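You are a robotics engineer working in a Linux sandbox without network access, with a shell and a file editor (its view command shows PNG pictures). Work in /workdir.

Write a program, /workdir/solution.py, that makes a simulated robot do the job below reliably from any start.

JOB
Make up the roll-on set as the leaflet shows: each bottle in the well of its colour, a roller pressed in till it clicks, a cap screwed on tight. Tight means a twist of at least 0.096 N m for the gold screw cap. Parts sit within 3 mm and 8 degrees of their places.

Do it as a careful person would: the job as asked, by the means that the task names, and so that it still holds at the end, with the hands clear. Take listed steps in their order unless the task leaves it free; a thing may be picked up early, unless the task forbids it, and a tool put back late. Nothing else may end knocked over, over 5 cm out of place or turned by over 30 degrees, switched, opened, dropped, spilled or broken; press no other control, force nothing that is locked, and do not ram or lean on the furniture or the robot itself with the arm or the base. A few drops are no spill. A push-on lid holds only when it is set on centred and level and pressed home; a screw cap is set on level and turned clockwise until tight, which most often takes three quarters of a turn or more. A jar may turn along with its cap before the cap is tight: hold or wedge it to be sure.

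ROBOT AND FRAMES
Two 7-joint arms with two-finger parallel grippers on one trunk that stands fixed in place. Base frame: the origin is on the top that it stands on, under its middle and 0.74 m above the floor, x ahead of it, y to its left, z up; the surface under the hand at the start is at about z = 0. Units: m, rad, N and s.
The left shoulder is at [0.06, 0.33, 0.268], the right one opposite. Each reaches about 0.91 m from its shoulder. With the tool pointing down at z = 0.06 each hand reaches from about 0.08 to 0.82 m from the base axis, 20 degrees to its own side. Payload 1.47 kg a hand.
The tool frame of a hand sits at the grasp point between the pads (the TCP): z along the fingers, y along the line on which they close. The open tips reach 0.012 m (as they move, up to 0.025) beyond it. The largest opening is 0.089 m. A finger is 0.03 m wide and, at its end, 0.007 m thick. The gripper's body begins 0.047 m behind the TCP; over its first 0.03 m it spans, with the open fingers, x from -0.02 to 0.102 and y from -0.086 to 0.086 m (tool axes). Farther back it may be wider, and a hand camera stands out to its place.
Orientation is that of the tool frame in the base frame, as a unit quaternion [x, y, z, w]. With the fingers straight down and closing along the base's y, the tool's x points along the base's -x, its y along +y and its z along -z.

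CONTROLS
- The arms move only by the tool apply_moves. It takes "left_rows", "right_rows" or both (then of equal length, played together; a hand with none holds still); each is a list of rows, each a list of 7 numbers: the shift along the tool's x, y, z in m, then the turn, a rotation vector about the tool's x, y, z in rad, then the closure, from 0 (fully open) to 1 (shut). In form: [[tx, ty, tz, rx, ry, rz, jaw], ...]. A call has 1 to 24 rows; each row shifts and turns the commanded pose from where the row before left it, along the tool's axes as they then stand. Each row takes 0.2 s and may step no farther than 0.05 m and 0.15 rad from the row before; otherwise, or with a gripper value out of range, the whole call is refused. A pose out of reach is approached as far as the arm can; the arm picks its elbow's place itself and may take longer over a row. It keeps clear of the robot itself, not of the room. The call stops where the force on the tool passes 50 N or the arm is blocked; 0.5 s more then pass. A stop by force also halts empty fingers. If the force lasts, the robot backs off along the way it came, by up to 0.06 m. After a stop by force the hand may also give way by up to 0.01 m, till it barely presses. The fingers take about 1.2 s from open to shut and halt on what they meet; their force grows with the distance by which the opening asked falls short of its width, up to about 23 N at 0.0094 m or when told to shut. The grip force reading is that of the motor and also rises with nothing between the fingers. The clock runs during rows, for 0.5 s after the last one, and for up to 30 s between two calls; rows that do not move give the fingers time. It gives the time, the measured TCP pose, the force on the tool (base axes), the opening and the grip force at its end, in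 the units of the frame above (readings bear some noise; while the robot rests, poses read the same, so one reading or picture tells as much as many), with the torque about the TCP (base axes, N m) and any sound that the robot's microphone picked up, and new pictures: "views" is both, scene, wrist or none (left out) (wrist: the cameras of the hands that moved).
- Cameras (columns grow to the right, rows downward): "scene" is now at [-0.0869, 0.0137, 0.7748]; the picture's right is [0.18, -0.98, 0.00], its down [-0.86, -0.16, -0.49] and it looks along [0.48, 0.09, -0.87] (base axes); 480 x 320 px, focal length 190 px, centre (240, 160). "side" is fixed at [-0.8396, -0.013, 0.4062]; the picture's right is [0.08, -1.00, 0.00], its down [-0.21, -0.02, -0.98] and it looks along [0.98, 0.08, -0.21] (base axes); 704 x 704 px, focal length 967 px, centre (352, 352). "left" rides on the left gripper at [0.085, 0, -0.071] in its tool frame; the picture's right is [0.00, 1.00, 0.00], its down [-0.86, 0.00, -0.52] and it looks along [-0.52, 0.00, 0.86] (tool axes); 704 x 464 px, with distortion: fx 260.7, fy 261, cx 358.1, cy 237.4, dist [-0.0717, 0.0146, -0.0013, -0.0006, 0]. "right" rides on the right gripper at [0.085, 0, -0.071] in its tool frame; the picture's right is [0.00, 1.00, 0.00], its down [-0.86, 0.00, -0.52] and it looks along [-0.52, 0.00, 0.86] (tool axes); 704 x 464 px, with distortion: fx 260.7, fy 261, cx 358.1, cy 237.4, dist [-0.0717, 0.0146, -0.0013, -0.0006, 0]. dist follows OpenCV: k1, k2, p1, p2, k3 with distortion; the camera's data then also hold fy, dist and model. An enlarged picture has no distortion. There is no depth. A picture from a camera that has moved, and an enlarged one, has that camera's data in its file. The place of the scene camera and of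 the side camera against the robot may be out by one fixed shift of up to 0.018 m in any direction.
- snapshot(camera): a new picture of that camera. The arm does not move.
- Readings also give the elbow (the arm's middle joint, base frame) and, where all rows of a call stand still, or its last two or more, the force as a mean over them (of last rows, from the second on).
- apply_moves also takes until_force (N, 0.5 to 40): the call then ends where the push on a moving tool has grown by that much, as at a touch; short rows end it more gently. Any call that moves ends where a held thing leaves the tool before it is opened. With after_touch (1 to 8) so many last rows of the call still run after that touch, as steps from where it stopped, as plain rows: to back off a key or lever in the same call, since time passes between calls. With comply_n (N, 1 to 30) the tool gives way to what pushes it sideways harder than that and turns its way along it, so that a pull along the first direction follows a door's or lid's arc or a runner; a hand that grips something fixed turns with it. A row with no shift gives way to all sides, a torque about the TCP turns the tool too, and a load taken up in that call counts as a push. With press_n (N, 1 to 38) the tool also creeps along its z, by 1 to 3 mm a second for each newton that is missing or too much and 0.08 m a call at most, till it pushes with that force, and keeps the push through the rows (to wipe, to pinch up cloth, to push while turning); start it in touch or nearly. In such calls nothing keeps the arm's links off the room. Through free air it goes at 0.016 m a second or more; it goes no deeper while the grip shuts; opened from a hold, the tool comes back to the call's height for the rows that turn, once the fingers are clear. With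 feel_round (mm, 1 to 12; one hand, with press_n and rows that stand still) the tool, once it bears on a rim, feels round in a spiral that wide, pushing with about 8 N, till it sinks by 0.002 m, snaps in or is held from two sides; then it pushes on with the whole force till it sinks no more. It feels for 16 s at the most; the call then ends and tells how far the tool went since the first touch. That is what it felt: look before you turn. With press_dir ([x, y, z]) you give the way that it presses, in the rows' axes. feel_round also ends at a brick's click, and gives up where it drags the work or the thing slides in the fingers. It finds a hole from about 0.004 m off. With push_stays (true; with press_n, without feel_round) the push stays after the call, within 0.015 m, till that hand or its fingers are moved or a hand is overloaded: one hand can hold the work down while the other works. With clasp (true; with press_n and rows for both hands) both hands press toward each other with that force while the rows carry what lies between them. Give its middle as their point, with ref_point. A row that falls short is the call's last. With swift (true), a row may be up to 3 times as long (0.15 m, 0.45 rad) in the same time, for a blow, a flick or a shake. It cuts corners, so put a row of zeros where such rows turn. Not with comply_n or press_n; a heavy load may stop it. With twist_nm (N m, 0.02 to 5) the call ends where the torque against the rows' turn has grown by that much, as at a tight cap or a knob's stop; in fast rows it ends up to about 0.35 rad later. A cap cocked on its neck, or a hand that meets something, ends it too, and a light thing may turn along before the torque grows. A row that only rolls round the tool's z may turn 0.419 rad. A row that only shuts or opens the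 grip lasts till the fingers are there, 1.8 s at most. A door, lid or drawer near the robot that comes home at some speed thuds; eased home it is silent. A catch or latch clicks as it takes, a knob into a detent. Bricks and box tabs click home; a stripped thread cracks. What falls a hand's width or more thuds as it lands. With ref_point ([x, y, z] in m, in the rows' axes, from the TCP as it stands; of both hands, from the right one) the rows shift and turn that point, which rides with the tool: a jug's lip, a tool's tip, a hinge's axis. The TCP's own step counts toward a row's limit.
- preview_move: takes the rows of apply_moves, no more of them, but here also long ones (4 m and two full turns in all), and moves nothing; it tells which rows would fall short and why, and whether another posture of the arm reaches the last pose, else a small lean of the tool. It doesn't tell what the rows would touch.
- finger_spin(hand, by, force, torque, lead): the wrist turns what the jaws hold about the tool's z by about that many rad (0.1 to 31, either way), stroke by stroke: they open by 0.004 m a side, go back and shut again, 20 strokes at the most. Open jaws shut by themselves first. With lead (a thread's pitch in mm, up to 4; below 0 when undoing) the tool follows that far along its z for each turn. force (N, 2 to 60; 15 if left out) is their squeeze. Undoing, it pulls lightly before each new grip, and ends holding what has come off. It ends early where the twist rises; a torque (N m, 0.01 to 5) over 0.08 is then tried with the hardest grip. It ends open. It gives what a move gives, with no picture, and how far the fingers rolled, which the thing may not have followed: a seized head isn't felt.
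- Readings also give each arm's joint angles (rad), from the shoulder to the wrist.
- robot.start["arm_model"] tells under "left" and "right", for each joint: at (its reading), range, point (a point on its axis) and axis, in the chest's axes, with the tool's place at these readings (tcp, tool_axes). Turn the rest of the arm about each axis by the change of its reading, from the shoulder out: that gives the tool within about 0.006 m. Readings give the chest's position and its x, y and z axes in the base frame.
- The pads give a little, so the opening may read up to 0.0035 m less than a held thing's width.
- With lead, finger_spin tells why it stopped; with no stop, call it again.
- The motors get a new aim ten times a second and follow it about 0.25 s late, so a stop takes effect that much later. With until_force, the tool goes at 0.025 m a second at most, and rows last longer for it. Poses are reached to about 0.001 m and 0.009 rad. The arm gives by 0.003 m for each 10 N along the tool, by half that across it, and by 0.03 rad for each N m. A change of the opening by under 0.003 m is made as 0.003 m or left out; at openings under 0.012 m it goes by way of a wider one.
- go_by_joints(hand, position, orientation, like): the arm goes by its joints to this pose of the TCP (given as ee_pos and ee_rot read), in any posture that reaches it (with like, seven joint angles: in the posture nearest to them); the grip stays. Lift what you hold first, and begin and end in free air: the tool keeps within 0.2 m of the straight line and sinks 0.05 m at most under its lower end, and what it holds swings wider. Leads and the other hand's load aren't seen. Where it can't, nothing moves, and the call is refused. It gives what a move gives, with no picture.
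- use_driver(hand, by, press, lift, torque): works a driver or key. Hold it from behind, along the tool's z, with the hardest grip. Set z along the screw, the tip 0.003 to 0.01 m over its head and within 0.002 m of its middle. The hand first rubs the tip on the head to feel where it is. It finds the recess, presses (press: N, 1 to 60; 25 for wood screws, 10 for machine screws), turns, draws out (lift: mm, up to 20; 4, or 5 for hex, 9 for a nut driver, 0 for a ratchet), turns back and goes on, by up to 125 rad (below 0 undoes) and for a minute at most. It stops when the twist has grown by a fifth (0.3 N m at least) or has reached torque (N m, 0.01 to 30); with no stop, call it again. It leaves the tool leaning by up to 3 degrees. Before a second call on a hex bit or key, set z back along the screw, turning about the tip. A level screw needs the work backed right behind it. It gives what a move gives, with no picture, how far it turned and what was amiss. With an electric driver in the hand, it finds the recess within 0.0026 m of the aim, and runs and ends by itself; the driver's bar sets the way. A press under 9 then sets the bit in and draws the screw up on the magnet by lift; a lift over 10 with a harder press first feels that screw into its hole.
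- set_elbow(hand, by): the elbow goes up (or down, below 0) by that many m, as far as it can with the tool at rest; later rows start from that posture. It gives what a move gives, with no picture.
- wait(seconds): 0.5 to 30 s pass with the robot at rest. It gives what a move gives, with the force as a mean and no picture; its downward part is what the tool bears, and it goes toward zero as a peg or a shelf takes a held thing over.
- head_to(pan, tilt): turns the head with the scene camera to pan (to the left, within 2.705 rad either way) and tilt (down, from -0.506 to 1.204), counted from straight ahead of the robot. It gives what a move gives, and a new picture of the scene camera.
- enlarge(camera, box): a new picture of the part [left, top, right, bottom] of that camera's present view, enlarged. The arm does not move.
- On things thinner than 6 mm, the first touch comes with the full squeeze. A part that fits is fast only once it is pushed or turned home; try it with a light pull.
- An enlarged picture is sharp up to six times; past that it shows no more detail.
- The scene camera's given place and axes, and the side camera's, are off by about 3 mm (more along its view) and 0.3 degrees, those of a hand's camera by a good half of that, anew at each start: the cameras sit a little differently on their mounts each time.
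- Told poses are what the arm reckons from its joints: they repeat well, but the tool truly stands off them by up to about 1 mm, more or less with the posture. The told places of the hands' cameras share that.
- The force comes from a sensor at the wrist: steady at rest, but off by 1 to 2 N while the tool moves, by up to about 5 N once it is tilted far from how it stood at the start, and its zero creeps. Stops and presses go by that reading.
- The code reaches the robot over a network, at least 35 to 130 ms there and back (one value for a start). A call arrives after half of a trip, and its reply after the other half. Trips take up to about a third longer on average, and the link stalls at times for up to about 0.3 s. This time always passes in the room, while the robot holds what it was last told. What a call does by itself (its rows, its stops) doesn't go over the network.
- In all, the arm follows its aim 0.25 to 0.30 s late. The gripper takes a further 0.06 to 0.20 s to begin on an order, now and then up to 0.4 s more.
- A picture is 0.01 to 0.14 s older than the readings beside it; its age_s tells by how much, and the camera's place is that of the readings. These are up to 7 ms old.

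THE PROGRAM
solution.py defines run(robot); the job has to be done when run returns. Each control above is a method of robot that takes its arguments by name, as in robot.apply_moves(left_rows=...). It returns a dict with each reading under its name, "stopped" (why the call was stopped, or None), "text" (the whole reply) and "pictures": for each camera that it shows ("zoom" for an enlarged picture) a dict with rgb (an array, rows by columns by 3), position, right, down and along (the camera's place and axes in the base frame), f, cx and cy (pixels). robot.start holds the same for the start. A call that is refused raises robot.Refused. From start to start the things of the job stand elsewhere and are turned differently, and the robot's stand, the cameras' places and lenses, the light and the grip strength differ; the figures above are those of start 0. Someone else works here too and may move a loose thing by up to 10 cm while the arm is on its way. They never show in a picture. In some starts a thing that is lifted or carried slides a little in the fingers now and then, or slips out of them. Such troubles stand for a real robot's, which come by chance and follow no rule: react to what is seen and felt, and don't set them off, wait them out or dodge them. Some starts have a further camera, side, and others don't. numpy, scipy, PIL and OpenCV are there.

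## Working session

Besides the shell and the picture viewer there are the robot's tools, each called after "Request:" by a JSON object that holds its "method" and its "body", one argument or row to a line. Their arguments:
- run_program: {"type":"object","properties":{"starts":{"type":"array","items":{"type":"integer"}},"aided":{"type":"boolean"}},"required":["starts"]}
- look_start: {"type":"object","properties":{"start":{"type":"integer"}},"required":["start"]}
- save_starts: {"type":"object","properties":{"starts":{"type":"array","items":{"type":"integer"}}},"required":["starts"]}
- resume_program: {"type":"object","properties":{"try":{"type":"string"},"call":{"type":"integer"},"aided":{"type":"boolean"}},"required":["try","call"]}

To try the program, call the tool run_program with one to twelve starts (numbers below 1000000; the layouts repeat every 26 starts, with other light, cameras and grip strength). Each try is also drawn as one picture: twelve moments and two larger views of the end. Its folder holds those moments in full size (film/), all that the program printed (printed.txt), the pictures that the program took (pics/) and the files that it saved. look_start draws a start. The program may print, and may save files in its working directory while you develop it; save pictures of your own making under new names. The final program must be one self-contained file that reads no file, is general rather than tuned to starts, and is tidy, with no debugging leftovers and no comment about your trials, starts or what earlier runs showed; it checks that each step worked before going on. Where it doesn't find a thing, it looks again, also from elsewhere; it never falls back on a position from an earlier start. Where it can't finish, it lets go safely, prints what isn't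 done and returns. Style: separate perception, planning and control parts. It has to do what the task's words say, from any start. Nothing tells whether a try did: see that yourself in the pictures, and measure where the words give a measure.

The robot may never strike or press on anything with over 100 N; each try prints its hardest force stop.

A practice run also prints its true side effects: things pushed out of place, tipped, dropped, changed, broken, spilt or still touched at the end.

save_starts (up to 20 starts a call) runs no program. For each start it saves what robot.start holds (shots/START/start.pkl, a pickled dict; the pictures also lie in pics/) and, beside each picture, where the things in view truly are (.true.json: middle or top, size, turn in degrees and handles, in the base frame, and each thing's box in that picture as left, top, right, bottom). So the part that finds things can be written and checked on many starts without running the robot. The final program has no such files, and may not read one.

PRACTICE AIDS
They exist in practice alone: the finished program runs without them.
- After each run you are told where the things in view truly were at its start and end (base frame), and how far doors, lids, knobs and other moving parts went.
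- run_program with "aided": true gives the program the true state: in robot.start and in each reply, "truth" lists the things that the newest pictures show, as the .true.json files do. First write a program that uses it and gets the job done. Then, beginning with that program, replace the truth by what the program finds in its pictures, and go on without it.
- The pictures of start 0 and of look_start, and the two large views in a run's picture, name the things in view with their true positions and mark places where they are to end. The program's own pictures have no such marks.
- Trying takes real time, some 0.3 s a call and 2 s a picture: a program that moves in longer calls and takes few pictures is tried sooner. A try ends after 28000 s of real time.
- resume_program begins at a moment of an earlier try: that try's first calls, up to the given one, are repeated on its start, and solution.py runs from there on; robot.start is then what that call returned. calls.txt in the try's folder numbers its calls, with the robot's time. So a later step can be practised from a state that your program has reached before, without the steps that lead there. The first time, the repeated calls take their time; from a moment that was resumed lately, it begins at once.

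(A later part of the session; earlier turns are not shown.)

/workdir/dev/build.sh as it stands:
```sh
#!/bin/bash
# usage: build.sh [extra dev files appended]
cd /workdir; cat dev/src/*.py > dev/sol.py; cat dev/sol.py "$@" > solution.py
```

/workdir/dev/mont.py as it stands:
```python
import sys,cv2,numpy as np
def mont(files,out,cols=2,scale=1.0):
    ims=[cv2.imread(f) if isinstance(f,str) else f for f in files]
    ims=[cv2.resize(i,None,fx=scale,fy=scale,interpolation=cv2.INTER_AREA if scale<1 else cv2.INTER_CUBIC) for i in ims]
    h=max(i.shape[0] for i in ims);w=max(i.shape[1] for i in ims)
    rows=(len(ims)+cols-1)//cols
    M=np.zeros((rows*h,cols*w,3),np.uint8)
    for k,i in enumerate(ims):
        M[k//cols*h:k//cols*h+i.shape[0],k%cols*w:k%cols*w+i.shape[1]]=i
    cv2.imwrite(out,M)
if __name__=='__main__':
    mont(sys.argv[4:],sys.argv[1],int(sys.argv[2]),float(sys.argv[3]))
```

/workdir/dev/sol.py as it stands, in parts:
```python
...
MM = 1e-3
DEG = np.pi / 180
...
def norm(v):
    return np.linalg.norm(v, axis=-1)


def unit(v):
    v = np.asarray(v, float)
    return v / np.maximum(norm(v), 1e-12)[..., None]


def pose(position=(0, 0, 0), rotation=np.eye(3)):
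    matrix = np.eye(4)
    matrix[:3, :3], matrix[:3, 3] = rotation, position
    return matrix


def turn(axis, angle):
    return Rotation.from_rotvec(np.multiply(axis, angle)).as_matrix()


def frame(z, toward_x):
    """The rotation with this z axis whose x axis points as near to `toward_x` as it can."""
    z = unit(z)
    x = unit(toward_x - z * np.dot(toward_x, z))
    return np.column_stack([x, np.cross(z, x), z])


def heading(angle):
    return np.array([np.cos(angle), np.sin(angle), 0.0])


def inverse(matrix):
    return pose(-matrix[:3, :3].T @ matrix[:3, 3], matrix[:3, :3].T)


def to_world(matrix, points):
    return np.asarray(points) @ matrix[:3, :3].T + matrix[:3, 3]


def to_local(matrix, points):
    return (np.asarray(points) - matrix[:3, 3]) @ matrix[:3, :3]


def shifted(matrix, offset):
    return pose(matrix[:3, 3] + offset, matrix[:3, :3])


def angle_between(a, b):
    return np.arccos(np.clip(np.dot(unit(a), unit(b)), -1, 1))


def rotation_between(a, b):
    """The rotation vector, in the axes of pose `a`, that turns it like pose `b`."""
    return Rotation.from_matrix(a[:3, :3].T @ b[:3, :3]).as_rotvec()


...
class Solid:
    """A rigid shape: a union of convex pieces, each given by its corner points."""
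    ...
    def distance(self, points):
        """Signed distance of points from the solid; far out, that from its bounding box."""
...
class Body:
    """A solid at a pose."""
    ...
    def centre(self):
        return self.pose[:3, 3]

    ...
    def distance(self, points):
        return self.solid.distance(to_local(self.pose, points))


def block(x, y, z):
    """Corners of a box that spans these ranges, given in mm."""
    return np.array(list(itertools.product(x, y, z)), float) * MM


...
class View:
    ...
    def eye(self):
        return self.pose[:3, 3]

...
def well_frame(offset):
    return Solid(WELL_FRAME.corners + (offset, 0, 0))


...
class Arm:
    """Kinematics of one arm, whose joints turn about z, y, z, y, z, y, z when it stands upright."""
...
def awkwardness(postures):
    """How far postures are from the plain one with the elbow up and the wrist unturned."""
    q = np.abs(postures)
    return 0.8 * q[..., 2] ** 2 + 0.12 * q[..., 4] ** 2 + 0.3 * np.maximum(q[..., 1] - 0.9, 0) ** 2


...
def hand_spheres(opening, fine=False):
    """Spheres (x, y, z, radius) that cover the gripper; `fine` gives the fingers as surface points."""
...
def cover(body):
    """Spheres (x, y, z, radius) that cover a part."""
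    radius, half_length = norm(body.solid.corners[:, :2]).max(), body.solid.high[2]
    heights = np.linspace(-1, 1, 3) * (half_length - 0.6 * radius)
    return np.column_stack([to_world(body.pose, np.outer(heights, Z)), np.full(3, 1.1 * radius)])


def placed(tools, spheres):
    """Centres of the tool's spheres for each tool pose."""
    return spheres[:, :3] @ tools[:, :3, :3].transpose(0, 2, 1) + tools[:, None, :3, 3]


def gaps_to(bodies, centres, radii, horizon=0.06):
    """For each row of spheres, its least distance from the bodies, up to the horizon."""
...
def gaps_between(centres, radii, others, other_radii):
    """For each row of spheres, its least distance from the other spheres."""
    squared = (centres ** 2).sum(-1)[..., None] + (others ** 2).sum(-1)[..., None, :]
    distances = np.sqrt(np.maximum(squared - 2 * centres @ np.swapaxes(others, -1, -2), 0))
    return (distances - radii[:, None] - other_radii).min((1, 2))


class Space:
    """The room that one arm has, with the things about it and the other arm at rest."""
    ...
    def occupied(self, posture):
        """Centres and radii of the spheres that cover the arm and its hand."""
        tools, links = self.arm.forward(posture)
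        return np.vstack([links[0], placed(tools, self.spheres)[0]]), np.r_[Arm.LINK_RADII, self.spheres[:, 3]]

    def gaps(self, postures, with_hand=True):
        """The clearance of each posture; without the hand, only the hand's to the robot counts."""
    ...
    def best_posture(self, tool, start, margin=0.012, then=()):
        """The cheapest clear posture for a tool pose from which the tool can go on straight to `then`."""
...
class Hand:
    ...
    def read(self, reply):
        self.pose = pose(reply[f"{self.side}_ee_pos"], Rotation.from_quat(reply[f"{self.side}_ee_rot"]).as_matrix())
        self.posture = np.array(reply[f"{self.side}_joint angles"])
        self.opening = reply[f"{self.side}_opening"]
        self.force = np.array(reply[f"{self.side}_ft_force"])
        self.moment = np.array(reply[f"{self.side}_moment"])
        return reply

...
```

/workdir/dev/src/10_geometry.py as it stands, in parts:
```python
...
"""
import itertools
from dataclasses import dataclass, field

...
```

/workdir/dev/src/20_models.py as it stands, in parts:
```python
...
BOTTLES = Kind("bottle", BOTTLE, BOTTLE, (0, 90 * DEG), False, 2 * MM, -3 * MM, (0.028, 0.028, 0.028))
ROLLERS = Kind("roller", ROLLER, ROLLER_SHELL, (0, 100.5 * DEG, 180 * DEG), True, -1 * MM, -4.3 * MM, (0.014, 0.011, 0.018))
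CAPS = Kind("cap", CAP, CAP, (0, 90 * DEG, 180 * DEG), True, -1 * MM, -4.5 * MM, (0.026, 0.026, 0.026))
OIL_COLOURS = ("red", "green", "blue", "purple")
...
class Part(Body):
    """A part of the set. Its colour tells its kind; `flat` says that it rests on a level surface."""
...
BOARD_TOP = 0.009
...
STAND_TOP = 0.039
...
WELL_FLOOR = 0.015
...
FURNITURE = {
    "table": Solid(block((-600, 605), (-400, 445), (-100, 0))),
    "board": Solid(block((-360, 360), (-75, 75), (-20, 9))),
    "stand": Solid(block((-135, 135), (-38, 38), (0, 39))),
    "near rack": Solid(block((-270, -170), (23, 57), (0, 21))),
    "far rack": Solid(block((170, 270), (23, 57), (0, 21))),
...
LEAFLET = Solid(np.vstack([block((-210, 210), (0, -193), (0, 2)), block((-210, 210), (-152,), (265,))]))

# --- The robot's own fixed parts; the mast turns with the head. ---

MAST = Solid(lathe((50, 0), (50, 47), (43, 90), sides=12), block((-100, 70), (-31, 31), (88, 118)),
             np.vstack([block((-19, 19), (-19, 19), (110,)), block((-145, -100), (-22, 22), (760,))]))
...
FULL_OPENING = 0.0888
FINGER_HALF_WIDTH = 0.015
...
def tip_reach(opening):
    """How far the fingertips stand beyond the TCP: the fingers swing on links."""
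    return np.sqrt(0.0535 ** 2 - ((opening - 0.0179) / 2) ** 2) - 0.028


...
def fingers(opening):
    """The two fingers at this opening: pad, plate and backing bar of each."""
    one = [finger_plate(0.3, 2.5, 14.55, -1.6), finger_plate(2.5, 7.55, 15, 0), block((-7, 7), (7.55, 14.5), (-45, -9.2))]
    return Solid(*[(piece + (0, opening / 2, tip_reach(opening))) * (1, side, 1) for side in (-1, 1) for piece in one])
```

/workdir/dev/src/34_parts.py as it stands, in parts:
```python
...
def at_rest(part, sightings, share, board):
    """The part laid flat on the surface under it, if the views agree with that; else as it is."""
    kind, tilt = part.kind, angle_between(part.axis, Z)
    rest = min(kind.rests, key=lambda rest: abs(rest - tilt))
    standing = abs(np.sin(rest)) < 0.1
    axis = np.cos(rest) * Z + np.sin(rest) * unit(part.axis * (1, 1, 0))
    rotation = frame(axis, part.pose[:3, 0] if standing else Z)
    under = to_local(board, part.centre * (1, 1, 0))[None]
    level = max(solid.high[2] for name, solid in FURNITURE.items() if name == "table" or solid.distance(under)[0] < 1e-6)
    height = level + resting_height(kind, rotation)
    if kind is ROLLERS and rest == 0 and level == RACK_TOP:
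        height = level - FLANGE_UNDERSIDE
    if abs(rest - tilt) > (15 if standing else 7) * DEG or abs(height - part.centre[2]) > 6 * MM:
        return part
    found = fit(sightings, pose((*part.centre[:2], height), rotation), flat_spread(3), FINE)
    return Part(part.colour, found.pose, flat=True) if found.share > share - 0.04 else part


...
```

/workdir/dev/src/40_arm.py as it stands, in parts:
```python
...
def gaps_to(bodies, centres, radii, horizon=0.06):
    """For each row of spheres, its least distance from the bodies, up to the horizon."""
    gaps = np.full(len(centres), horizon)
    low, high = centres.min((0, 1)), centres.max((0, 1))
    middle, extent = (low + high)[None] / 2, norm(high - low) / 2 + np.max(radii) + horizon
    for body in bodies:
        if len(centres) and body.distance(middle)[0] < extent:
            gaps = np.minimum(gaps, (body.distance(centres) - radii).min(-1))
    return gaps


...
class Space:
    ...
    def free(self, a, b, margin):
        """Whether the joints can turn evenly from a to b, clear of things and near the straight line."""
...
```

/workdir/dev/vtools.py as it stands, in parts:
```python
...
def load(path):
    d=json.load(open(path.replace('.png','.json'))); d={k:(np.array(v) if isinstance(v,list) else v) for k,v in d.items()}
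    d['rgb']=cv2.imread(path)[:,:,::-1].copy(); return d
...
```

```bash
cd /workdir/dev; export OMP_NUM_THREADS=1 OPENBLAS_NUM_THREADS=1; sed -i 's/if found.share > share - 0.04 else part/if found.share > share - (0.12 if standing else 0.05) else part/' src/34_parts.py
cat > src/36_scene.py <<'E'
class Scene:
    """What is known of the table: the furniture, the loose parts and what stands in each well."""

    def __init__(self, arms, head_pan):
        self.robot_bodies = [Body("mast", MAST, pose(rotation=turn(Z, head_pan)))] + [arm.foot for arm in arms]
        self.board, self.wells = None, {}
        self.leaflet = Body("unseen things", UNSEEN, np.eye(4))
        self.loose = []
        self.stacks = {colour: [] for colour in OIL_COLOURS}

    def furniture(self):
        if self.board is None:
            return [self.leaflet, *self.robot_bodies]
        return [Body(name, solid, self.board) for name, solid in FURNITURE.items()] + [self.leaflet, *self.robot_bodies]

    def fitted(self):
        return [part for stack in self.stacks.values() for part in stack]

    def bodies(self, but=None):
        return self.furniture() + self.fitted() + [part for part in self.loose if part is not but]

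    def known(self):
        """The bodies whose colours could be taken for those of a loose part."""
        frames = [Body("well frame", well_frame(offset), shifted(self.board, STAND_TOP * Z)) for offset in self.wells.values()]
        return frames + [Body("stand", FURNITURE["stand"], self.board), self.leaflet, *self.robot_bodies, *self.fitted(), *self.loose]

    def well(self, colour):
        """The pose of a bottle that stands in the well of a colour."""
        return self.board @ pose((self.wells[colour], 0, WELL_FLOOR + BOTTLES.length / 2))


E
cat > src/50_plan.py <<'E'
FIT, PASS, SHIFT = "fit", "pass", "shift"
HOVER = 0.08
STANDOFF = 0.055


@dataclass(eq=False)
class Grasp:
    """A hold on a part, with the tool's pose in the part's frame.

    Its use is to FIT the part from above, to PASS it to the other hand, or just to SHIFT it into the open.
    """
    use: str
    tool: np.ndarray
    width: float
    cost: float


def pad_pose(pitch, roll, flipped, tip, width):
    """The tool's pose about a part, with its fingertips' middle at `tip`, given as (radius, height).

    At a pitch of 0 the tool comes along the axis from the top, at 90 degrees from the side.
    """
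    along = np.array([-np.sin(pitch), 0, -np.cos(pitch)])
    across = np.array([np.cos(pitch), 0, -np.sin(pitch)]) * (-1 if flipped else 1)
    place = np.array([tip[0], 0, tip[1]]) - tip_reach(width) * along
    return pose(rotation=turn(Z, roll)) @ pose(place, frame(along, across))


def rolls(kind):
    return np.arange(0, 360, 15 if kind.round else 90) * DEG


def fitting_grasps(kind):
    for roll, short in itertools.product(rolls(kind), (0, 1.5 * MM) if kind is ROLLERS else (0, 5 * MM)):
        yield Grasp(FIT, pad_pose(0, roll, False, (0, kind.upper + short), kind.widths[0]), kind.widths[0], 100 * short)


def passing_grasps(kind):
    """Holds on the lower portion that leave the upper one free for the other hand."""
    pitches = {ROLLERS: (90, 180), CAPS: (90, 105, 165, 180), BOTTLES: (90, 105, 120, 135)}[kind]
    depths = {ROLLERS: (6, 4.5), CAPS: (8, 5), BOTTLES: (8, 3.5, -1)}[kind]
    for degrees, roll, flipped, depth in itertools.product(pitches, rolls(kind), (False, True), depths):
        pitch = degrees * DEG
        corner = -depth * MM * (135 - degrees) / 45 if degrees < 150 else FINGER_HALF_WIDTH * (degrees - 120) / 60
        tip = corner + FINGER_HALF_WIDTH * np.cos(pitch), kind.lower - FINGER_HALF_WIDTH * np.sin(pitch)
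        cost = 1 + 0.08 * (depths[0] - depth) + 0.02 * min(degrees - 90, 180 - degrees) + 0.8 * (flipped and degrees < 150)
        yield Grasp(PASS, pad_pose(pitch, roll, flipped, tip, kind.widths[1]), kind.widths[1], cost)


def shifting_grasps(kind):
    """Holds across the middle from any side, and from end to end."""
    middle = -2.2 * MM if kind is ROLLERS else 0
    for roll, flipped, depth, aside in itertools.product(rolls(kind), (False, True), (7, 4.5), (0, -9, 9)):
        cost = 4 + 0.1 * (7 - depth) + 0.03 * abs(aside)
        offset = pose((aside * MM, 0, depth * MM))
        for degrees in range(0, 181, 15):
            tool = pad_pose(degrees * DEG, roll, flipped, (0, middle), kind.widths[2]) @ offset
            yield Grasp(SHIFT, tool, kind.widths[2], cost)
        crosswise = pose(rotation=turn(Z, roll) @ turn(X, np.pi / 2)) @ pad_pose(np.pi / 2, 0, flipped, (0, 0), kind.length)
        yield Grasp(SHIFT, crosswise @ offset, kind.length, cost + (2 if kind is ROLLERS else 0.5))


def backed_off(tool, distance):
    return tool @ pose((0, 0, -distance))


def grasp_gaps(tools, width, opening, bodies):
    """For each tool pose, the hand's least clearance as it comes in open and then shuts to this width."""
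    sweep = [hand_spheres(opening, fine=True) - (0, 0, back, 0) for back in (0, 0.012, 0.035, HOVER)]
    spheres = np.vstack(sweep + [hand_spheres(width, fine=True)])
    spheres[:, 3] += 0.03 * np.maximum(-spheres[:, 2], 0)
    return gaps_to(bodies, placed(tools, spheres), spheres[:, 3], horizon=0.01)


@dataclass(eq=False)
class Pick:
    """A plan to take up a part."""
    part: Part
    grasp: Grasp
    opening: float
    cost: float
    side: str = None
    posture: np.ndarray = None

    @property
    def tool(self):
        return self.part.pose @ self.grasp.tool


def clear_picks(part, grasps, bodies):
    """The picks among these grasps for which the hand has room, cheapest first."""
    grasps = [grasp for grasp in grasps if (part.pose @ grasp.tool)[2, 2] < -np.cos(50 * DEG)]
    picks = []
    for width, (slack, cramped) in itertools.product({grasp.width for grasp in grasps}, ((0.012, 0), (0.007, 0.4))):
        group = [grasp for grasp in grasps if grasp.width == width]
        tools = part.pose @ np.array([grasp.tool for grasp in group])
        opening = max(width, part.kind.widths[2] - 0.003) + slack
        for grasp, tool, gap in zip(group, tools, grasp_gaps(tools, width, opening, bodies)):
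            if gap > 1.4 * MM:
                lean = angle_between(tool[:3, 2], -Z)
                picks.append(Pick(part, grasp, opening, grasp.cost + cramped + 2 * lean ** 2 + 0.5 * max(3 - gap / MM, 0)))
    return sorted(picks, key=lambda pick: pick.cost)


class Planner:
    """Chooses holds, postures and places for the two arms in a scene."""

    def __init__(self, arms, scene):
        self.arms, self.scene = arms, scene
        self.meetings = {}

    def space(self, side, spheres=None, other=None, but=None):
        """The room for one arm; without `other`, the other arm is taken to make way."""
        if other is None:
            other = self.arms[OTHER[side]].shoulder[None], Arm.LINK_RADII[:1] + 0.02
        return Space(self.arms[side], hand_spheres(0.04) if spheres is None else spheres, self.scene.bodies(but), other)

    def pick(self, parts, postures, shunned=()):
        """The best way to take up one of these parts, or None."""
        for families in ((fitting_grasps, passing_grasps), (shifting_grasps,)):
            picks = []
            for part in parts:
                grasps = [grasp for family in families for grasp in family(part.kind)]
                picks += clear_picks(part, grasps, self.scene.bodies(but=part))
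            best = None
            for pick in sorted(picks, key=lambda pick: pick.cost)[:120]:
                if best and pick.cost + 0.3 > best.cost:
                    break
                for side, start in postures.items():
                    hover = backed_off(pick.tool, HOVER)
                    posture, effort = self.space(side).best_posture(hover, start, then=[pick.tool])
                    cost = pick.cost + 0.4 * effort + 2 * sum(side == s and alike(pick.tool, tool) for s, tool in shunned)
                    if cost < (best.cost if best else np.inf):
                        best = Pick(pick.part, pick.grasp, pick.opening, cost, side, posture)
            if best:
                return best
        return None

    def meeting_tools(self, load):
        """Poses for the giving tool such that both tools lean alike, with a cost for each place."""
        axis = load[:3, 2]
        pitch = angle_between(Z, -axis)
        places = itertools.product((0.2, 0.27, 0.34, 0.41), (-0.12, -0.04, 0.04, 0.12, 0.2, 0.28), (0.11, 0.15, 0.2))
        for place, way, skew in itertools.product(places, np.arange(0, 360, 30) * DEG, (0, -20 * DEG, 20 * DEG)):
            along = np.sin(pitch / 2 + skew) * heading(way) - np.cos(pitch / 2 + skew) * Z
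            rotation = frame(along, Z if axis[0] > 0 else -Z)
            over_stand = FURNITURE["stand"].distance(to_local(self.scene.board, np.array([place]) * (1, 1, 0)))[0] < 0.03
            yield pose(place - rotation @ load[:3, 3], rotation), 8 * place[2] + abs(skew) + 0.7 * over_stand

    def ranked_meetings(self, giver, load, kind):
        """Meeting places in the order of their ease for both arms; the order is kept for like holds."""
        key = giver, round(angle_between(Z, load[:3, 2]) / (20 * DEG)), bool(load[0, 2] > 0)
        if key not in self.meetings:
            toward, ranked = unit(self.arms[OTHER[giver]].shoulder - self.arms[giver].shoulder), []
            for tool, cost in self.meeting_tools(load):
                if unit(tool[:3, 2] * (1, 1, 0)) @ toward > 0.4:
                    tools = tool, taking_tools(tool, load, kind)[0]
                    for side, goal in zip((giver, OTHER[giver]), tools):
                        cost += awkwardness(self.arms[side].postures(goal, 0.2)).min(initial=np.inf)
                    ranked.append((cost, tool))
            self.meetings[key] = [tool for cost, tool in sorted(ranked, key=lambda pair: pair[0]) if np.isfinite(cost)]
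        return self.meetings[key]

    def meetings_for(self, giver, load, postures):
        """Postures of the giver, and postures of the taker short of the part, for passing on a held part."""
        taker, kind = OTHER[giver], load.kind
        giving = np.vstack([hand_spheres(kind.widths[1] + 0.012), cover(load)])
        taking = hand_spheres(kind.widths[2] + 0.012)
        for tool in self.ranked_meetings(giver, load.pose, kind)[:250]:
            space = self.space(giver, giving)
            if gaps_to(space.bodies, placed(tool[None], giving), giving[:, 3])[0] < 0.02:
                continue
            give, _ = space.best_posture(tool, postures[giver], 0.02, then=[backed_off(tool, STANDOFF)])
            if give is None:
                continue
            other, options = self.space(taker, taking, space.occupied(give)), []
            for goal in taking_tools(tool, load.pose, kind):
                take, effort = other.best_posture(backed_off(goal, STANDOFF), postures[taker], 0.02, then=[goal])
                if take is not None and other.gaps(take)[0] > 0.004 and hands_clear(tool, giving, goal, taking):
                    options.append((effort, take))
            if options:
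                yield give, min(options, key=lambda option: option[0])[1]

    def parks(self, side):
        """Postures in which an arm waits high above the table."""
        arm, space = self.arms[side], self.space(side, hand_spheres(FULL_OPENING))
        outward = np.sign(arm.shoulder[1])
        for degrees in (60, 30, 0, -25):
            way = heading(outward * degrees * DEG)
            postures = arm.postures(pose(arm.shoulder * (1, 1, 0) + 0.27 * way + 0.34 * Z, frame(-Z, -way)))
            for posture in postures[np.argsort(awkwardness(postures))[:1]]:
                if space.gaps(posture)[0] > 0.03:
                    yield posture

    def open_places(self, part):
        """Poses in which a part could be laid with room all round it, nearest first."""
        grid = np.array(list(itertools.product(np.arange(0.12, 0.6, 0.015), np.arange(-0.3, 0.45, 0.015), [0.0])))
        ring = np.array([radius * heading(a) + 0.003 * Z for radius in (0.015, 0.03, 0.045) for a in np.arange(12) * 30 * DEG])
        bodies, places = self.scene.bodies(but=part), []
        for level, surface in ((0, "table"), (BOARD_TOP, "board")):
            around = grid[:, None] + level * Z + ring * (1 + part.kind.length / 0.15, 1 + part.kind.length / 0.15, 1)
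            under = FURNITURE[surface].distance(to_local(self.scene.board, around - 0.005 * Z)).max(1) < 0
            edge = FURNITURE["table"].distance(to_local(self.scene.board, grid - 0.05 * Z)) < -0.049
            room = gaps_to([body for body in bodies if body.name not in ("table", surface)], around, 0)
            places += [(norm(place - part.centre) - 6 * min(gap, 0.03), place + level * Z)
                       for place, gap in zip(grid[under & edge], room[under & edge]) if gap > 0.004]
        return [place for _, place in sorted(places, key=lambda pair: pair[0])]


OTHER = {"left": "right", "right": "left"}


def alike(a, b):
    return norm(a[:3, 3] - b[:3, 3]) < 0.01 and norm(rotation_between(a, b)) < 0.2


def taking_tools(giving_tool, load, kind):
    """The two poses in which the other hand takes a part's upper portion, closing across the giver's fingers."""
    reach = to_local(load, fingers(kind.widths[1]).corners)
    top = reach[norm(reach[:, :2]) < 0.035, 2].max()
    tip = giving_tool @ load @ pose((0, 0, max(kind.upper, top + 3 * MM) + tip_reach(kind.widths[0])))
    return [pose(tip[:3, 3], frame(-tip[:3, 2], sign * giving_tool[:3, 1])) for sign in (1, -1)]


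def hands_clear(tool, spheres, other_tool, other_spheres):
    """Whether two hands keep apart, leaving aside their fingertips, which interlace."""
    bulk, other_bulk = (hand[hand[:, 2] < -0.03] for hand in (spheres, other_spheres))
    return gaps_between(placed(tool[None], bulk), bulk[:, 3], placed(other_tool[None], other_bulk)[0], other_bulk[:, 3])[0] > 0.008


E
python - <<'E'
s=open('src/20_models.py').read()
s=s.replace('''
# --- The robot's own''','''UNSEEN = Solid(block((150, 1500), (-1500, 1500), (-100, 268)))

# --- The robot's own''')
open('src/20_models.py','w').write(s)
E
cat > t24.py <<'E'
from data import *
import time,multiprocessing
W=pickle.load(open('worlds.pkl','rb'))
def world(n):
    w=W[n]; st=pickle.load(open(f'/workdir/shots/{n}/start.pkl','rb'))
    arms={s:Arm(st['arm_model'][s],np.array(st['chest position'])) for s in OTHER}
    sc=Scene(arms.values(),w['pan']); sc.board,sc.wells=w['board'],w['wells']; sc.leaflet=Body('leaflet',LEAFLET,w['leaflet'])
    sc.loose=[Part(*p) for p in w['parts']]
    return sc,Planner(arms,sc)
def one(n):
    sc,P=world(n); out=[]; parks={s:list(P.parks(s)) for s in OTHER}; post={s:parks[s][-1] for s in OTHER}; line='%2d parks %s '%(n,[len(p) for p in parks.values()]); tm=0
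    for col in list(OIL_COLOURS)+['pale']*4+['gold']*4:
        parts=[p for p in sc.loose if p.colour==col]
        if not parts: continue
        t0=time.time(); pk=P.pick(parts,post); tm=max(tm,time.time()-t0)
        if pk is None: out.append('   NONE %s %s'%(col,[(p.centre.round(3).tolist(),round(angle_between(p.axis,Z)/DEG)) for p in parts])); sc.loose.remove(parts[0]); continue
        g=pk.grasp; pitch=angle_between(g.tool[:3,2],-Z)/DEG; load=Part(col,inverse(g.tool))
        line+=' %s%s%.1f'%(pk.side[0],g.use[0].upper(),pk.cost)
        if g.use==SHIFT or pk.cost>2.6: out.append('   %s %s at %s tilt %.0f pitch %.0f lean %.0f width %.0f open %.0f cost %.1f x%+.0f'%(g.use,col,pk.part.centre.round(3),angle_between(pk.part.axis,Z)/DEG,pitch,angle_between(pk.tool[:3,2],-Z)/DEG,g.width*1e3,pk.opening*1e3,pk.cost,load.axis[0]))
        if g.use==PASS:
            t0=time.time(); m=next(P.meetings_for(pk.side,load,{**post,pk.side:pk.posture}),None); tm=max(tm,time.time()-t0)
            if m is None: out.append('   NO MEETING %s %s pitch %.0f x %+.1f'%(col,pk.side,pitch,load.axis[0]))
            elif len(sys.argv)>1: out.append('   meet %s %s %s %s'%(pk.side,P.arms[pk.side].tool(m[0])[:3,3].round(2),m[0].round(1),m[1].round(1)))
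        sc.loose.remove(pk.part)
        if col in OIL_COLOURS: sc.stacks[col].append(Part(col,sc.well(col)))
    return [line+' t%.1f'%tm]+out
if __name__=='__main__':
    for out in multiprocessing.Pool(2).imap(one,[int(a) for a in sys.argv[1:]] or range(26)): print('\n'.join(out))
E
./build.sh; time python t24.py 0 1
```

```text
 0 parks [4, 1]  rP1.7 rF0.3 lF0.4 rP1.5 lP1.7 lP1.9 lS5.2 rP1.2 lP1.3 lP1.3 lP1.5 t5.3
   meet right [0.26 0.18 0.11] [ 2.   0.4 -0.9  2.5 -0.3 -0.4 -2.6] [-0.1 -0.3 -0.1  2.6  0.5  1.4  2.2]
   meet right [0.26 0.18 0.11] [ 2.   0.4 -0.9  2.5 -0.3 -0.4 -2.6] [-0.1 -0.3 -0.1  2.6  0.6  1.4  2.2]
   meet left [0.28 0.22 0.11] [ 0.  -0.2 -0.1  2.7  0.6  1.2  0.5] [ 1.5  0.1 -0.1  2.5  0.9 -0.4 -2.1]
   meet left [0.28 0.22 0.11] [ 0.  -0.2 -0.1  2.7  0.6  1.2  0.5] [ 1.5  0.1 -0.1  2.5  0.9 -0.4 -2.1]
   shift pale at [0.394 0.31  0.007] tilt 83 pitch 75 lean 8 width 18 open 30 cost 5.2 x-1
   NONE pale [([0.168, -0.157, 0.009], 100)]
   meet right [0.26 0.18 0.11] [ 2.   0.4 -0.9  2.5 -0.3 -0.4 -2.6] [-0.1 -0.3 -0.1  2.6  0.6  1.4  2.2]
   meet left [0.28 0.22 0.11] [ 0.  -0.2 -0.1  2.7  0.6  1.2  0.5] [ 1.5  0.1 -0.   2.5  0.9 -0.4 -2.2]
   meet left [0.35 0.31 0.15] [-0.4  0.6 -0.1  2.   0.7  2.  -2.9] [ 2.1  0.5 -0.8  2.4 -2.8  1.1 -1.3]
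   meet left [0.28 0.22 0.11] [ 0.  -0.2 -0.1  2.7  0.6  1.2  0.5] [ 1.5  0.1 -0.   2.5  0.9 -0.4 -2.2]
 1 parks [4, 1]  rF0.2 rF0.2 lF0.3 lF0.3 lP1.4 rS4.8 lS5.4 lP1.4 lP1.9 lP3.0 rS5.4 t10.9
   meet left [0.28 0.22 0.11] [ 0.  -0.2 -0.1  2.7  0.6  1.2  0.5] [ 1.5  0.1 -0.1  2.5  0.9 -0.4 -2.1]
   shift pale at [ 0.29  -0.015  0.018] tilt 101 pitch 90 lean 11 width 18 open 30 cost 4.8 x-1
   shift pale at [ 0.112 -0.215  0.009] tilt 101 pitch 75 lean 26 width 18 open 30 cost 5.4 x+1
   NONE pale [([0.448, 0.258, 0.018], 100)]
   meet left [0.28 0.22 0.11] [-0.3 -0.2  0.2  2.7  0.7  1.2  0.5] [ 1.5  0.1 -0.   2.5  0.9 -0.4 -2.2]
   meet left [0.28 0.22 0.11] [-0.3 -0.2  0.2  2.7  0.7  1.2  0.5] [ 1.5  0.1 -0.   2.5  0.9 -0.4 -2.2]
   pass gold at [ 0.105 -0.075  0.022] tilt 90 pitch 90 lean 15 width 26 open 38 cost 3.0 x-1
   meet left [0.28 0.22 0.11] [ 0.  -0.2 -0.1  2.7  0.6  1.2  0.5] [ 1.5  0.1 -0.1  2.5  0.9 -0.4 -2.1]
   shift gold at [ 0.166 -0.034  0.022] tilt 90 pitch 90 lean 15 width 26 open 38 cost 5.4 x-1
real	0m30.885s
user	0m52.184s
sys	0m3.792s
```

```bash
cd /workdir/dev; export OMP_NUM_THREADS=1 OPENBLAS_NUM_THREADS=1; cat > topview.py <<'E'
from t24 import *
def draw(sc,extra=(),S=900):
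    im=np.full((int(.62*S),int(1.15*S),3),235,np.uint8)
    def px(P): L=to_local(sc.board,P); return np.c_[(L[:,0]+0.55)*S,(0.32-L[:,1])*S].round().astype(np.int32)
    for b in sc.bodies()+list(extra):
        if 'wall' in b.name or b.name=='table': continue
        col={'red':(0,0,220),'green':(0,160,0),'blue':(220,0,0),'purple':(200,0,200),'gold':(0,180,220),'pale':(90,90,90)}.get(getattr(b,'colour',None),(150,150,150))
        for p in b.solid.pieces: cv2.polylines(im,[cv2.convexHull(px(to_world(b.pose,p)))],True,col,1,cv2.LINE_AA)
        if isinstance(b,Part): cv2.circle(im,tuple(px(to_world(b.pose,[(0,0,b.solid.high[2])]))[0]),2,col,-1)
    return im
if __name__=='__main__':
    ims=[]
    for n in map(int,sys.argv[1:]):
        im=draw(world(n)[0],S=700); cv2.putText(im,str(n),(5,20),0,0.7,(0,0,0)); ims.append(im)
    mont(ims,'m1.png',2)
E
python topview.py 0 1 2 3 4 5
```

```text
(no output)
```

View /workdir/dev/m1.png

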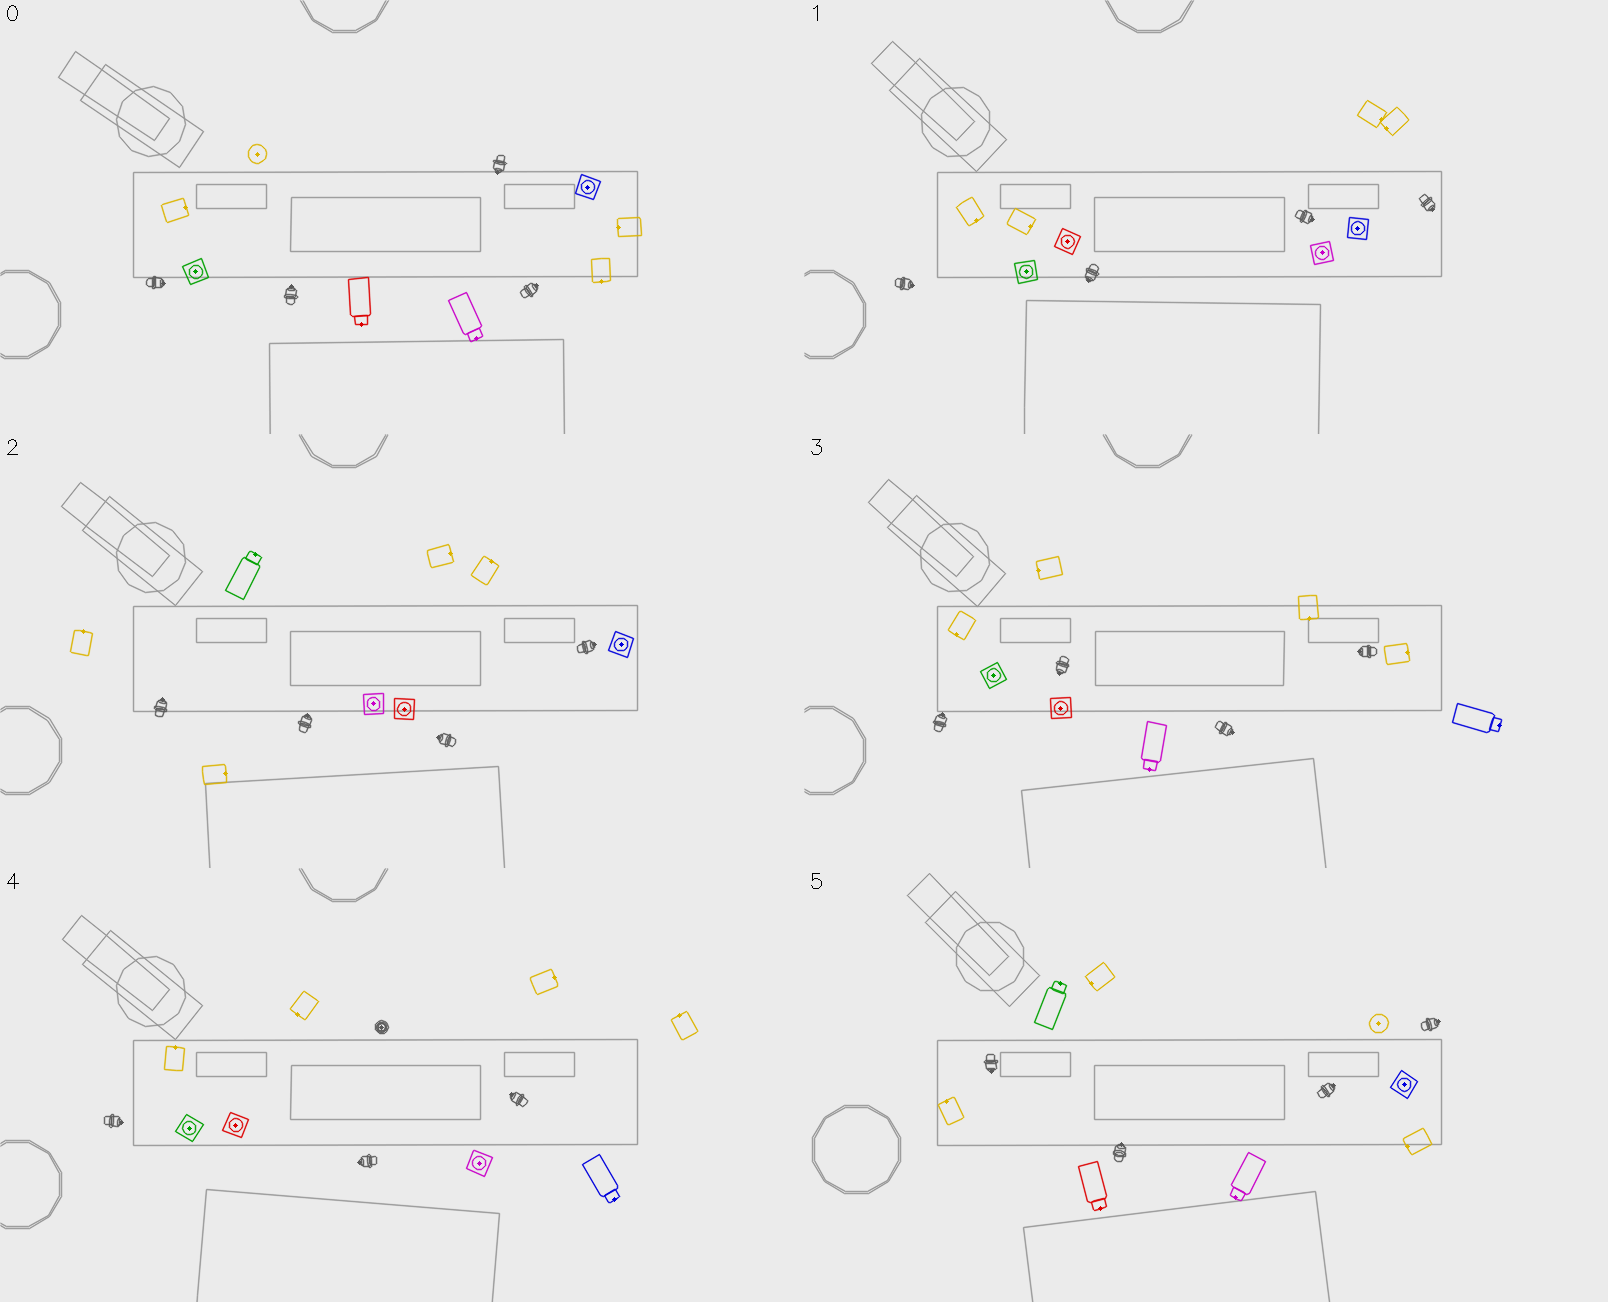

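```bash
cd /workdir/dev; export OMP_NUM_THREADS=1 OPENBLAS_NUM_THREADS=1; python - <<'E'
s=open('src/50_plan.py').read()
a=s.index("@dataclass(eq=False)\nclass Grasp"); b=s.index("class Planner")
s=s[:a]+'''@dataclass(eq=False)
class Grasps:
    """Holds on a part that share a use and a width; `tools` are the tool's poses in the part's frame.

    The use is to FIT the part from above, to PASS it to the other hand, or just to SHIFT it into the open.
    The open fingers have to clear `span`, and they shut to `width`.
    """
    use: str
    span: float
    width: float
    tools: np.ndarray
    costs: np.ndarray


def all_round(kind, use, span, width, holds):
    """Grasps from (tool, cost) pairs, repeated round the part's axis."""
    rolls = np.array([pose(rotation=turn(Z, roll * DEG)) for roll in range(0, 360, 15 if kind.round else 90)])
    tools, costs = map(np.array, zip(*holds))
    return Grasps(use, span, width, (rolls[:, None] @ tools).reshape(-1, 4, 4), np.tile(costs, len(rolls)))


def pad_pose(pitch, tip, width):
    """The tool's pose with the middle of its fingertips at `tip`; pitch 0 is from the top, 90 degrees from the side."""
    return pose(tip, turn(Y, pitch + np.pi)) @ pose((0, 0, -tip_reach(width)))


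@functools.cache
def direct_grasps(kind):
    """Holds on the upper portion along the axis, and holds on the lower portion that leave the upper one free."""
    upper_width, lower_width, widest = kind.widths
    fitting = [(pad_pose(0, (kind.upper + short) * Z, upper_width), 100 * short)
               for short in (0, 1.5 * MM if kind is ROLLERS else 5 * MM)]
    pitches = {ROLLERS: (90, 180), CAPS: (90, 105, 165, 180), BOTTLES: (90, 105, 120, 135)}[kind]
    depths = {ROLLERS: (6, 4.5), CAPS: (8, 5), BOTTLES: (8, 3.5, -1)}[kind]
    passing = []
    for degrees, depth, flipped in itertools.product(pitches, depths, (False, True)):
        pitch = degrees * DEG
        corner = -depth * MM * (135 - degrees) / 45 if degrees < 150 else FINGER_HALF_WIDTH * (degrees - 120) / 60
        tip = corner + FINGER_HALF_WIDTH * np.cos(pitch), 0, kind.lower - FINGER_HALF_WIDTH * np.sin(pitch)
        cost = 1 + 0.08 * (depths[0] - depth) + 0.02 * min(degrees - 90, 180 - degrees) + 0.8 * (flipped and degrees < 150)
        passing.append((pad_pose(pitch, tip, lower_width) @ pose(rotation=turn(Z, np.pi * (not flipped))), cost))
    span = max(lower_width, widest - 3 * MM)
    return all_round(kind, FIT, upper_width, upper_width, fitting), all_round(kind, PASS, span, lower_width, passing)


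@functools.cache
def shifting_grasps(kind):
    """Holds across the middle from any side and from end to end; a light part squares itself as the fingers shut."""
    families, asides = [], (0, -4, 4, -8, 8, -11, 11)
    for skew in (0, -12, 12, -22, 22, 90, 80, 100):
        crosswise, rotation = skew > 45, turn(X, skew * DEG)
        heights = kind.solid.corners @ rotation[:, 1]
        middle = (0 if crosswise or kind is not ROLLERS else -2.2 * MM) * Z
        middle = middle + rotation[:, 1] * ((heights.max() + heights.min()) / 2 - middle @ rotation[:, 1])
        width, holds = kind.length if crosswise else kind.widths[2], []
        for pitch, flipped, depth, aside in itertools.product(
                (90,) if crosswise and skew == 90 else range(0, 181, 15), (False, True), (7, 5), asides):
            tool = pose(middle, rotation) @ pad_pose(pitch * DEG, (0, 0, 0), width)
            cost = 4 + 0.1 * (7 - depth) + 0.006 * aside ** 2 + 0.03 * min(abs(skew), abs(90 - skew)) + 0.6 * crosswise
            holds.append((tool @ pose((aside * MM, 0, depth * MM), turn(Z, np.pi * flipped)), cost))
        families.append(all_round(kind, SHIFT, np.ptp(heights), width, holds))
    return families


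def backed_off(tool, distance):
    return tool @ pose((0, 0, -distance))


@dataclass(eq=False)
class Pick:
    """A plan to take up a part; `hold` is the tool's pose in the part's frame."""
    part: Part
    use: str
    hold: np.ndarray
    width: float
    opening: float
    cost: float
    side: str = None
    posture: np.ndarray = None

    @property
    def tool(self):
        return self.part.pose @ self.hold


def clear_picks(part, grasps, bodies):
    """The picks among these grasps for which the hand has room as it comes in open and then shuts."""
    tools, picks = part.pose @ grasps.tools, []
    leans = np.arccos(np.clip(-tools[:, 2, 2], -1, 1))
    for slack, cramped in ((0.012, 0), (0.007, 0.4), (0.004, 1.2)):
        opening, costs = min(grasps.span + slack, FULL_OPENING), grasps.costs + cramped + 2 * leans ** 2
        hand = hand_spheres(opening, fine=True)
        tips = hand[hand[:, 2] > tip_reach(opening) - 3 * MM]
        sweep = np.vstack([hand - (0, 0, back, 0) for back in (0, 0.012, 0.035, HOVER)] + [hand_spheres(grasps.width, fine=True)])
        sweep[:, 3] += 0.03 * np.maximum(-sweep[:, 2], 0)
        kept = np.flatnonzero(leans < 50 * DEG)
        for spheres, most in ((tips, 150), (sweep, 40)):
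            gaps = gaps_to(bodies, placed(tools[kept], spheres), spheres[:, 3], horizon=0.004)
            totals = costs[kept] + 0.5 * np.maximum(3 - gaps / MM, 0)
            order = [i for i in np.argsort(totals) if gaps[i] > 1.2 * MM][:most]
            kept, totals = kept[order], totals[order]
        picks += [Pick(part, grasps.use, grasps.tools[i], grasps.width, opening, total) for i, total in zip(kept, totals)]
    return picks


'''+s[b:]
a=s.index("        for families in ("); b=s.index("            best = None")
s=s[:a]+'''        for families in (direct_grasps, shifting_grasps):
            picks = [pick for part in parts for grasps in families(part.kind)
                     for pick in clear_picks(part, grasps, self.scene.bodies(but=part))]
'''+s[b:]
s=s.replace("best = Pick(pick.part, pick.grasp, pick.opening, cost, side, posture)","best = replace(pick, cost=cost, side=side, posture=posture)")
s=s.replace("sorted(picks, key=lambda pick: pick.cost)[:120]","sorted(picks, key=lambda pick: pick.cost)[:300]")
open('src/50_plan.py','w').write(s)
s=open('src/10_geometry.py').read()
s=s.replace("import itertools\nfrom dataclasses import dataclass, field","import functools\nimport itertools\nfrom dataclasses import dataclass, field, replace")
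open('src/10_geometry.py','w').write(s)
s=open('src/40_arm.py').read()
s=s.replace('''    gaps = np.full(len(centres), horizon)
    low, high''','''    gaps = np.full(len(centres), horizon)
    if not len(centres):
        return gaps
    low, high''').replace("if len(centres) and body.distance(middle)","if body.distance(middle)")
open('src/40_arm.py','w').write(s)
s=open('t24.py').read()
s=s.replace("g=pk.grasp; pitch=angle_between(g.tool[:3,2],-Z)/DEG; load=Part(col,inverse(g.tool))","g=pk; pitch=angle_between(g.hold[:3,2],-Z)/DEG; load=Part(col,inverse(g.hold))").replace("pk.cost>2.6","pk.cost>3.2").replace("g.use==SHIFT or","(g.use==SHIFT and pk.cost>5.3) or g.use!=SHIFT and")
open('t24.py','w').write(s)
E
./build.sh; time python t24.py
```

```text
 0 parks [4, 1]  rP1.7 rF0.3 lF0.4 rP1.5 lP1.7 lP1.9 lS5.6 rS6.4 rP1.2 lP1.3 lP1.3 lP1.5 t4.6
   shift pale at [0.394 0.31  0.007] tilt 83 pitch 75 lean 8 width 18 open 30 cost 5.6 x-1
   shift pale at [ 0.168 -0.157  0.009] tilt 100 pitch 100 lean 15 width 24 open 36 cost 6.4 x-0
 1 parks [4, 1]  rF0.2 rF0.2 lF0.3 lF0.3 lP1.4 lP3.5 lS4.6 lS6.3 lP1.4 lP1.9 lP3.0 rS5.4 t8.1
   pass pale at [ 0.112 -0.215  0.009] tilt 101 pitch 90 lean 18 width 11 open 22 cost 3.5 x-1
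   shift pale at [0.448 0.258 0.018] tilt 100 pitch 95 lean 6 width 24 open 36 cost 6.3 x+0
   shift gold at [ 0.166 -0.034  0.022] tilt 90 pitch 90 lean 15 width 26 open 38 cost 5.4 x-1
 2 parks [4, 1]  rF0.4 lS4.8 lF0.3 lF0.3 lP1.5 lP1.6 lP1.7 lS5.3 rP1.5 lP1.8 lP2.7 rS5.0 t6.8
   shift pale at [0.531 0.35  0.018] tilt 100 pitch 105 lean 5 width 18 open 30 cost 5.3 x+1
 3 parks [4, 1]  rF0.2 rF0.3 lP2.0 rP1.4 lP1.8 lP2.9 rP3.0 lP1.2 lP1.4 lP3.1 lS5.1 t7.4
   NONE pale [([0.512, 0.321, 0.018], 101)]
 4 parks [4, 1]  rF0.2 rF0.2 lP1.4 lF0.3 lP1.3 lP1.6 lP2.1 lP2.4 rP1.6 lP1.7 lP1.9 lP2.2 t4.3
 5 parks [4, 2]  rP1.3 lP4.3 lF0.3 lP1.3 lP2.0 lP3.6 lS5.5 lS5.8 lP1.2 lP1.4 lP1.4 lP2.3 t4.3
   pass green at [0.111 0.014 0.014] tilt 90 pitch 120 lean 30 width 28 open 40 cost 4.3 x-1
   pass pale at [0.514 0.376 0.009] tilt 100 pitch 90 lean 18 width 11 open 22 cost 3.6 x-1
   shift pale at [ 0.329 -0.067  0.011] tilt 67 pitch 60 lean 8 width 18 open 30 cost 5.5 x-1
   shift pale at [ 0.109 -0.107  0.018] tilt 101 pitch 100 lean 1 width 24 open 36 cost 5.8 x+0
 6 parks [4, 1]  lP1.3 rF0.2 lP1.3 rP1.5 lF0.4 lP1.4 lP2.7 lP3.7 lF0.4 lP1.3 lP1.5 lS4.7 t4.4
   pass pale at [ 0.082 -0.184  0.009] tilt 101 pitch 90 lean 18 width 11 open 22 cost 3.7 x-1
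 7 parks [4, 1]  rF0.2 lP4.3 lP1.8 rP1.4 lP1.4 lP1.5 lP1.7 lP1.7 rP1.3 lP1.4 lP1.4 lP1.4 t3.8
   pass green at [0.08  0.067 0.014] tilt 90 pitch 120 lean 30 width 28 open 40 cost 4.3 x-1
 8 parks [4, 2]  lP1.3 lP1.6 lP1.3 lF0.5 lP1.3 lP1.5 lP1.5 lP3.0 lP1.3 lP1.5 lP1.8 rS4.5 t7.5
 9 parks [4, 1]  rF0.3 lP2.3 lS5.1 lP1.3 rP1.4 lP1.6 rP2.7 lS5.1 lP1.6 lP2.1 rS4.4 rS6.1 t12.8
   NO MEETING gold left pitch 90 x +1.0
   shift gold at [ 0.101 -0.029  0.022] tilt 90 pitch 95 lean 15 width 32 open 48 cost 6.1 x+0
10 parks [4, 1]  lP2.0 lP1.8 lF0.2 lF0.2 lP1.6 lP1.7 lP1.7 lP3.6 lP1.4 lP1.9 lP2.3 rP3.2 t3.1
   pass pale at [0.425 0.344 0.009] tilt 101 pitch 90 lean 18 width 11 open 22 cost 3.6 x-1
11 parks [4, 1]  lF0.3 rF0.2 lP1.7 rS5.7 lF0.4 lP1.5 rP1.6 lP3.0 lP1.4 lP1.4 rP2.5 lS4.8 t6.6
   shift purple at [0.523 0.16  0.033] tilt 59 pitch 60 lean 38 width 28 open 40 cost 5.7 x-1
12 parks [4, 2]  rF0.3 lP1.6 lP2.0 rP1.3 lP1.5 lP1.9 lP2.4 rS5.8 lP1.3 lP1.5 lP2.5 lS4.7 t7.6
   shift pale at [ 0.22  -0.033  0.018] tilt 101 pitch 100 lean 1 width 24 open 36 cost 5.8 x+0
13 parks [4, 1]  lP2.0 rF0.2 lP1.5 lF0.2 lP1.6 lP2.0 lP3.6 rP1.2 rP2.3 lP2.5 lP3.3 t4.1
   pass pale at [0.547 0.202 0.009] tilt 100 pitch 90 lean 18 width 11 open 22 cost 3.6 x-1
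   NONE pale [([0.197, 0.009, 0.018], 100)]
   pass gold at [0.426 0.34  0.017] tilt 114 pitch 90 lean 25 width 26 open 38 cost 3.3 x-1
14 parks [4, 1]  lP1.6 rF0.2 lF0.3 lF0.3 rP1.5 lP1.7 lP2.4 lS4.5 lP1.3 lP2.2 lP2.2 rP2.4 t9.4
   NO MEETING gold right pitch 90 x +1.0
15 parks [4, 2]  lP4.1 lS5.4 lP1.6 lS4.3 lP1.8 lP1.9 rP2.9 rS6.1 lP1.3 lP1.6 lP1.9 lS5.3 t11.3
   pass red at [ 0.291 -0.137  0.032] tilt 44 pitch 90 lean 46 width 28 open 40 cost 4.1 x+1
   NO MEETING red left pitch 90 x +1.0
   shift green at [0.131 0.012 0.014] tilt 90 pitch 75 lean 15 width 28 open 50 cost 5.4 x+1
   shift pale at [ 0.341 -0.065  0.009] tilt 100 pitch 99 lean 2 width 24 open 36 cost 6.1 x-0
16 parks [4, 1]  lP1.6 rF0.3 lP1.6 rP1.7 lP1.3 rP1.3 rP1.3 lP3.0 lP1.4 lP2.0 lP2.3 t4.4
   NONE gold [([0.058, 0.018, 0.013], 90)]
17 parks [4, 1]  rF0.2 lP2.4 lP2.0 lF1.0 lP1.5 lP1.7 lP2.9 rP3.5 lP1.5 lP2.0 rP2.4 lP3.1 t4.5
   pass pale at [0.127 0.064 0.009] tilt 100 pitch 90 lean 18 width 11 open 22 cost 3.5 x-1
18 parks [4, 1]  rP1.3 rP2.6 lF0.3 lP1.4 rP1.4 lP1.4 rP2.6 lS4.6 lP1.3 rP1.4 lP2.0 rP2.6 t4.8
19 parks [4, 2]  rF0.3 rF0.3 lP1.8 lP1.3 lP1.3 lP1.6 lP2.0 rS5.2 lP1.3 rP1.4 lP1.7 lP2.1 t10.5
   NO MEETING gold left pitch 90 x +1.0
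20 parks [4, 2]  rS5.4 lS4.5 lF0.2 rF0.3 lP1.3 lP1.4 lP1.3 rP1.7 lP2.3 lS5.7 t10.2
   shift red at [ 0.294 -0.167  0.014] tilt 90 pitch 90 lean 0 width 28 open 45 cost 5.4 x-1
   NONE pale [([0.075, -0.027, 0.009], 100), ([0.141, -0.077, 0.024], 11)]
   NONE pale [([0.141, -0.077, 0.024], 11)]
   shift gold at [ 0.107 -0.252  0.022] tilt 90 pitch 90 lean 30 width 32 open 44 cost 5.7 x+0
21 parks [4, 1]  rF0.2 lP2.0 lF0.3 rP2.0 lP1.5 lP2.0 rS6.7 rS6.9 lF1.2 lP1.5 lP2.2 lP2.6 t4.0
   shift pale at [ 0.319 -0.012  0.009] tilt 100 pitch 104 lean 7 width 18 open 31 cost 6.7 x-1
   shift pale at [0.4   0.009 0.011] tilt 70 pitch 80 lean 11 width 24 open 36 cost 6.9 x+0
22 parks [4, 1]  rP1.9 lP1.9 lP1.6 rP1.8 rP1.4 lP1.9 lS4.7 lS4.8 lP1.8 lP1.9 rP2.2 lP3.1 t6.6
23 parks [4, 1]  rP1.7 lP2.1 lP1.7 lF0.3 lP1.4 lP1.8 lP1.8 lP1.6 lP1.7 lP2.0 lP2.7 t4.1
24 parks [4, 1]  rP1.6 lP2.4 lP1.7 rF0.6 lP1.4 lP1.5 rP2.0 lP1.3 lP1.3 lP1.6 lP1.7 t4.7
25 parks [4, 1]  rP1.3 lF0.3 lF0.4 lP1.3 lP1.4 lP1.4 lP2.3 lS4.6 lP1.5 rS4.2 lP1.5 lS5.2 t15.7
real	4m50.070s
user	8m58.830s
sys	0m11.038s
```

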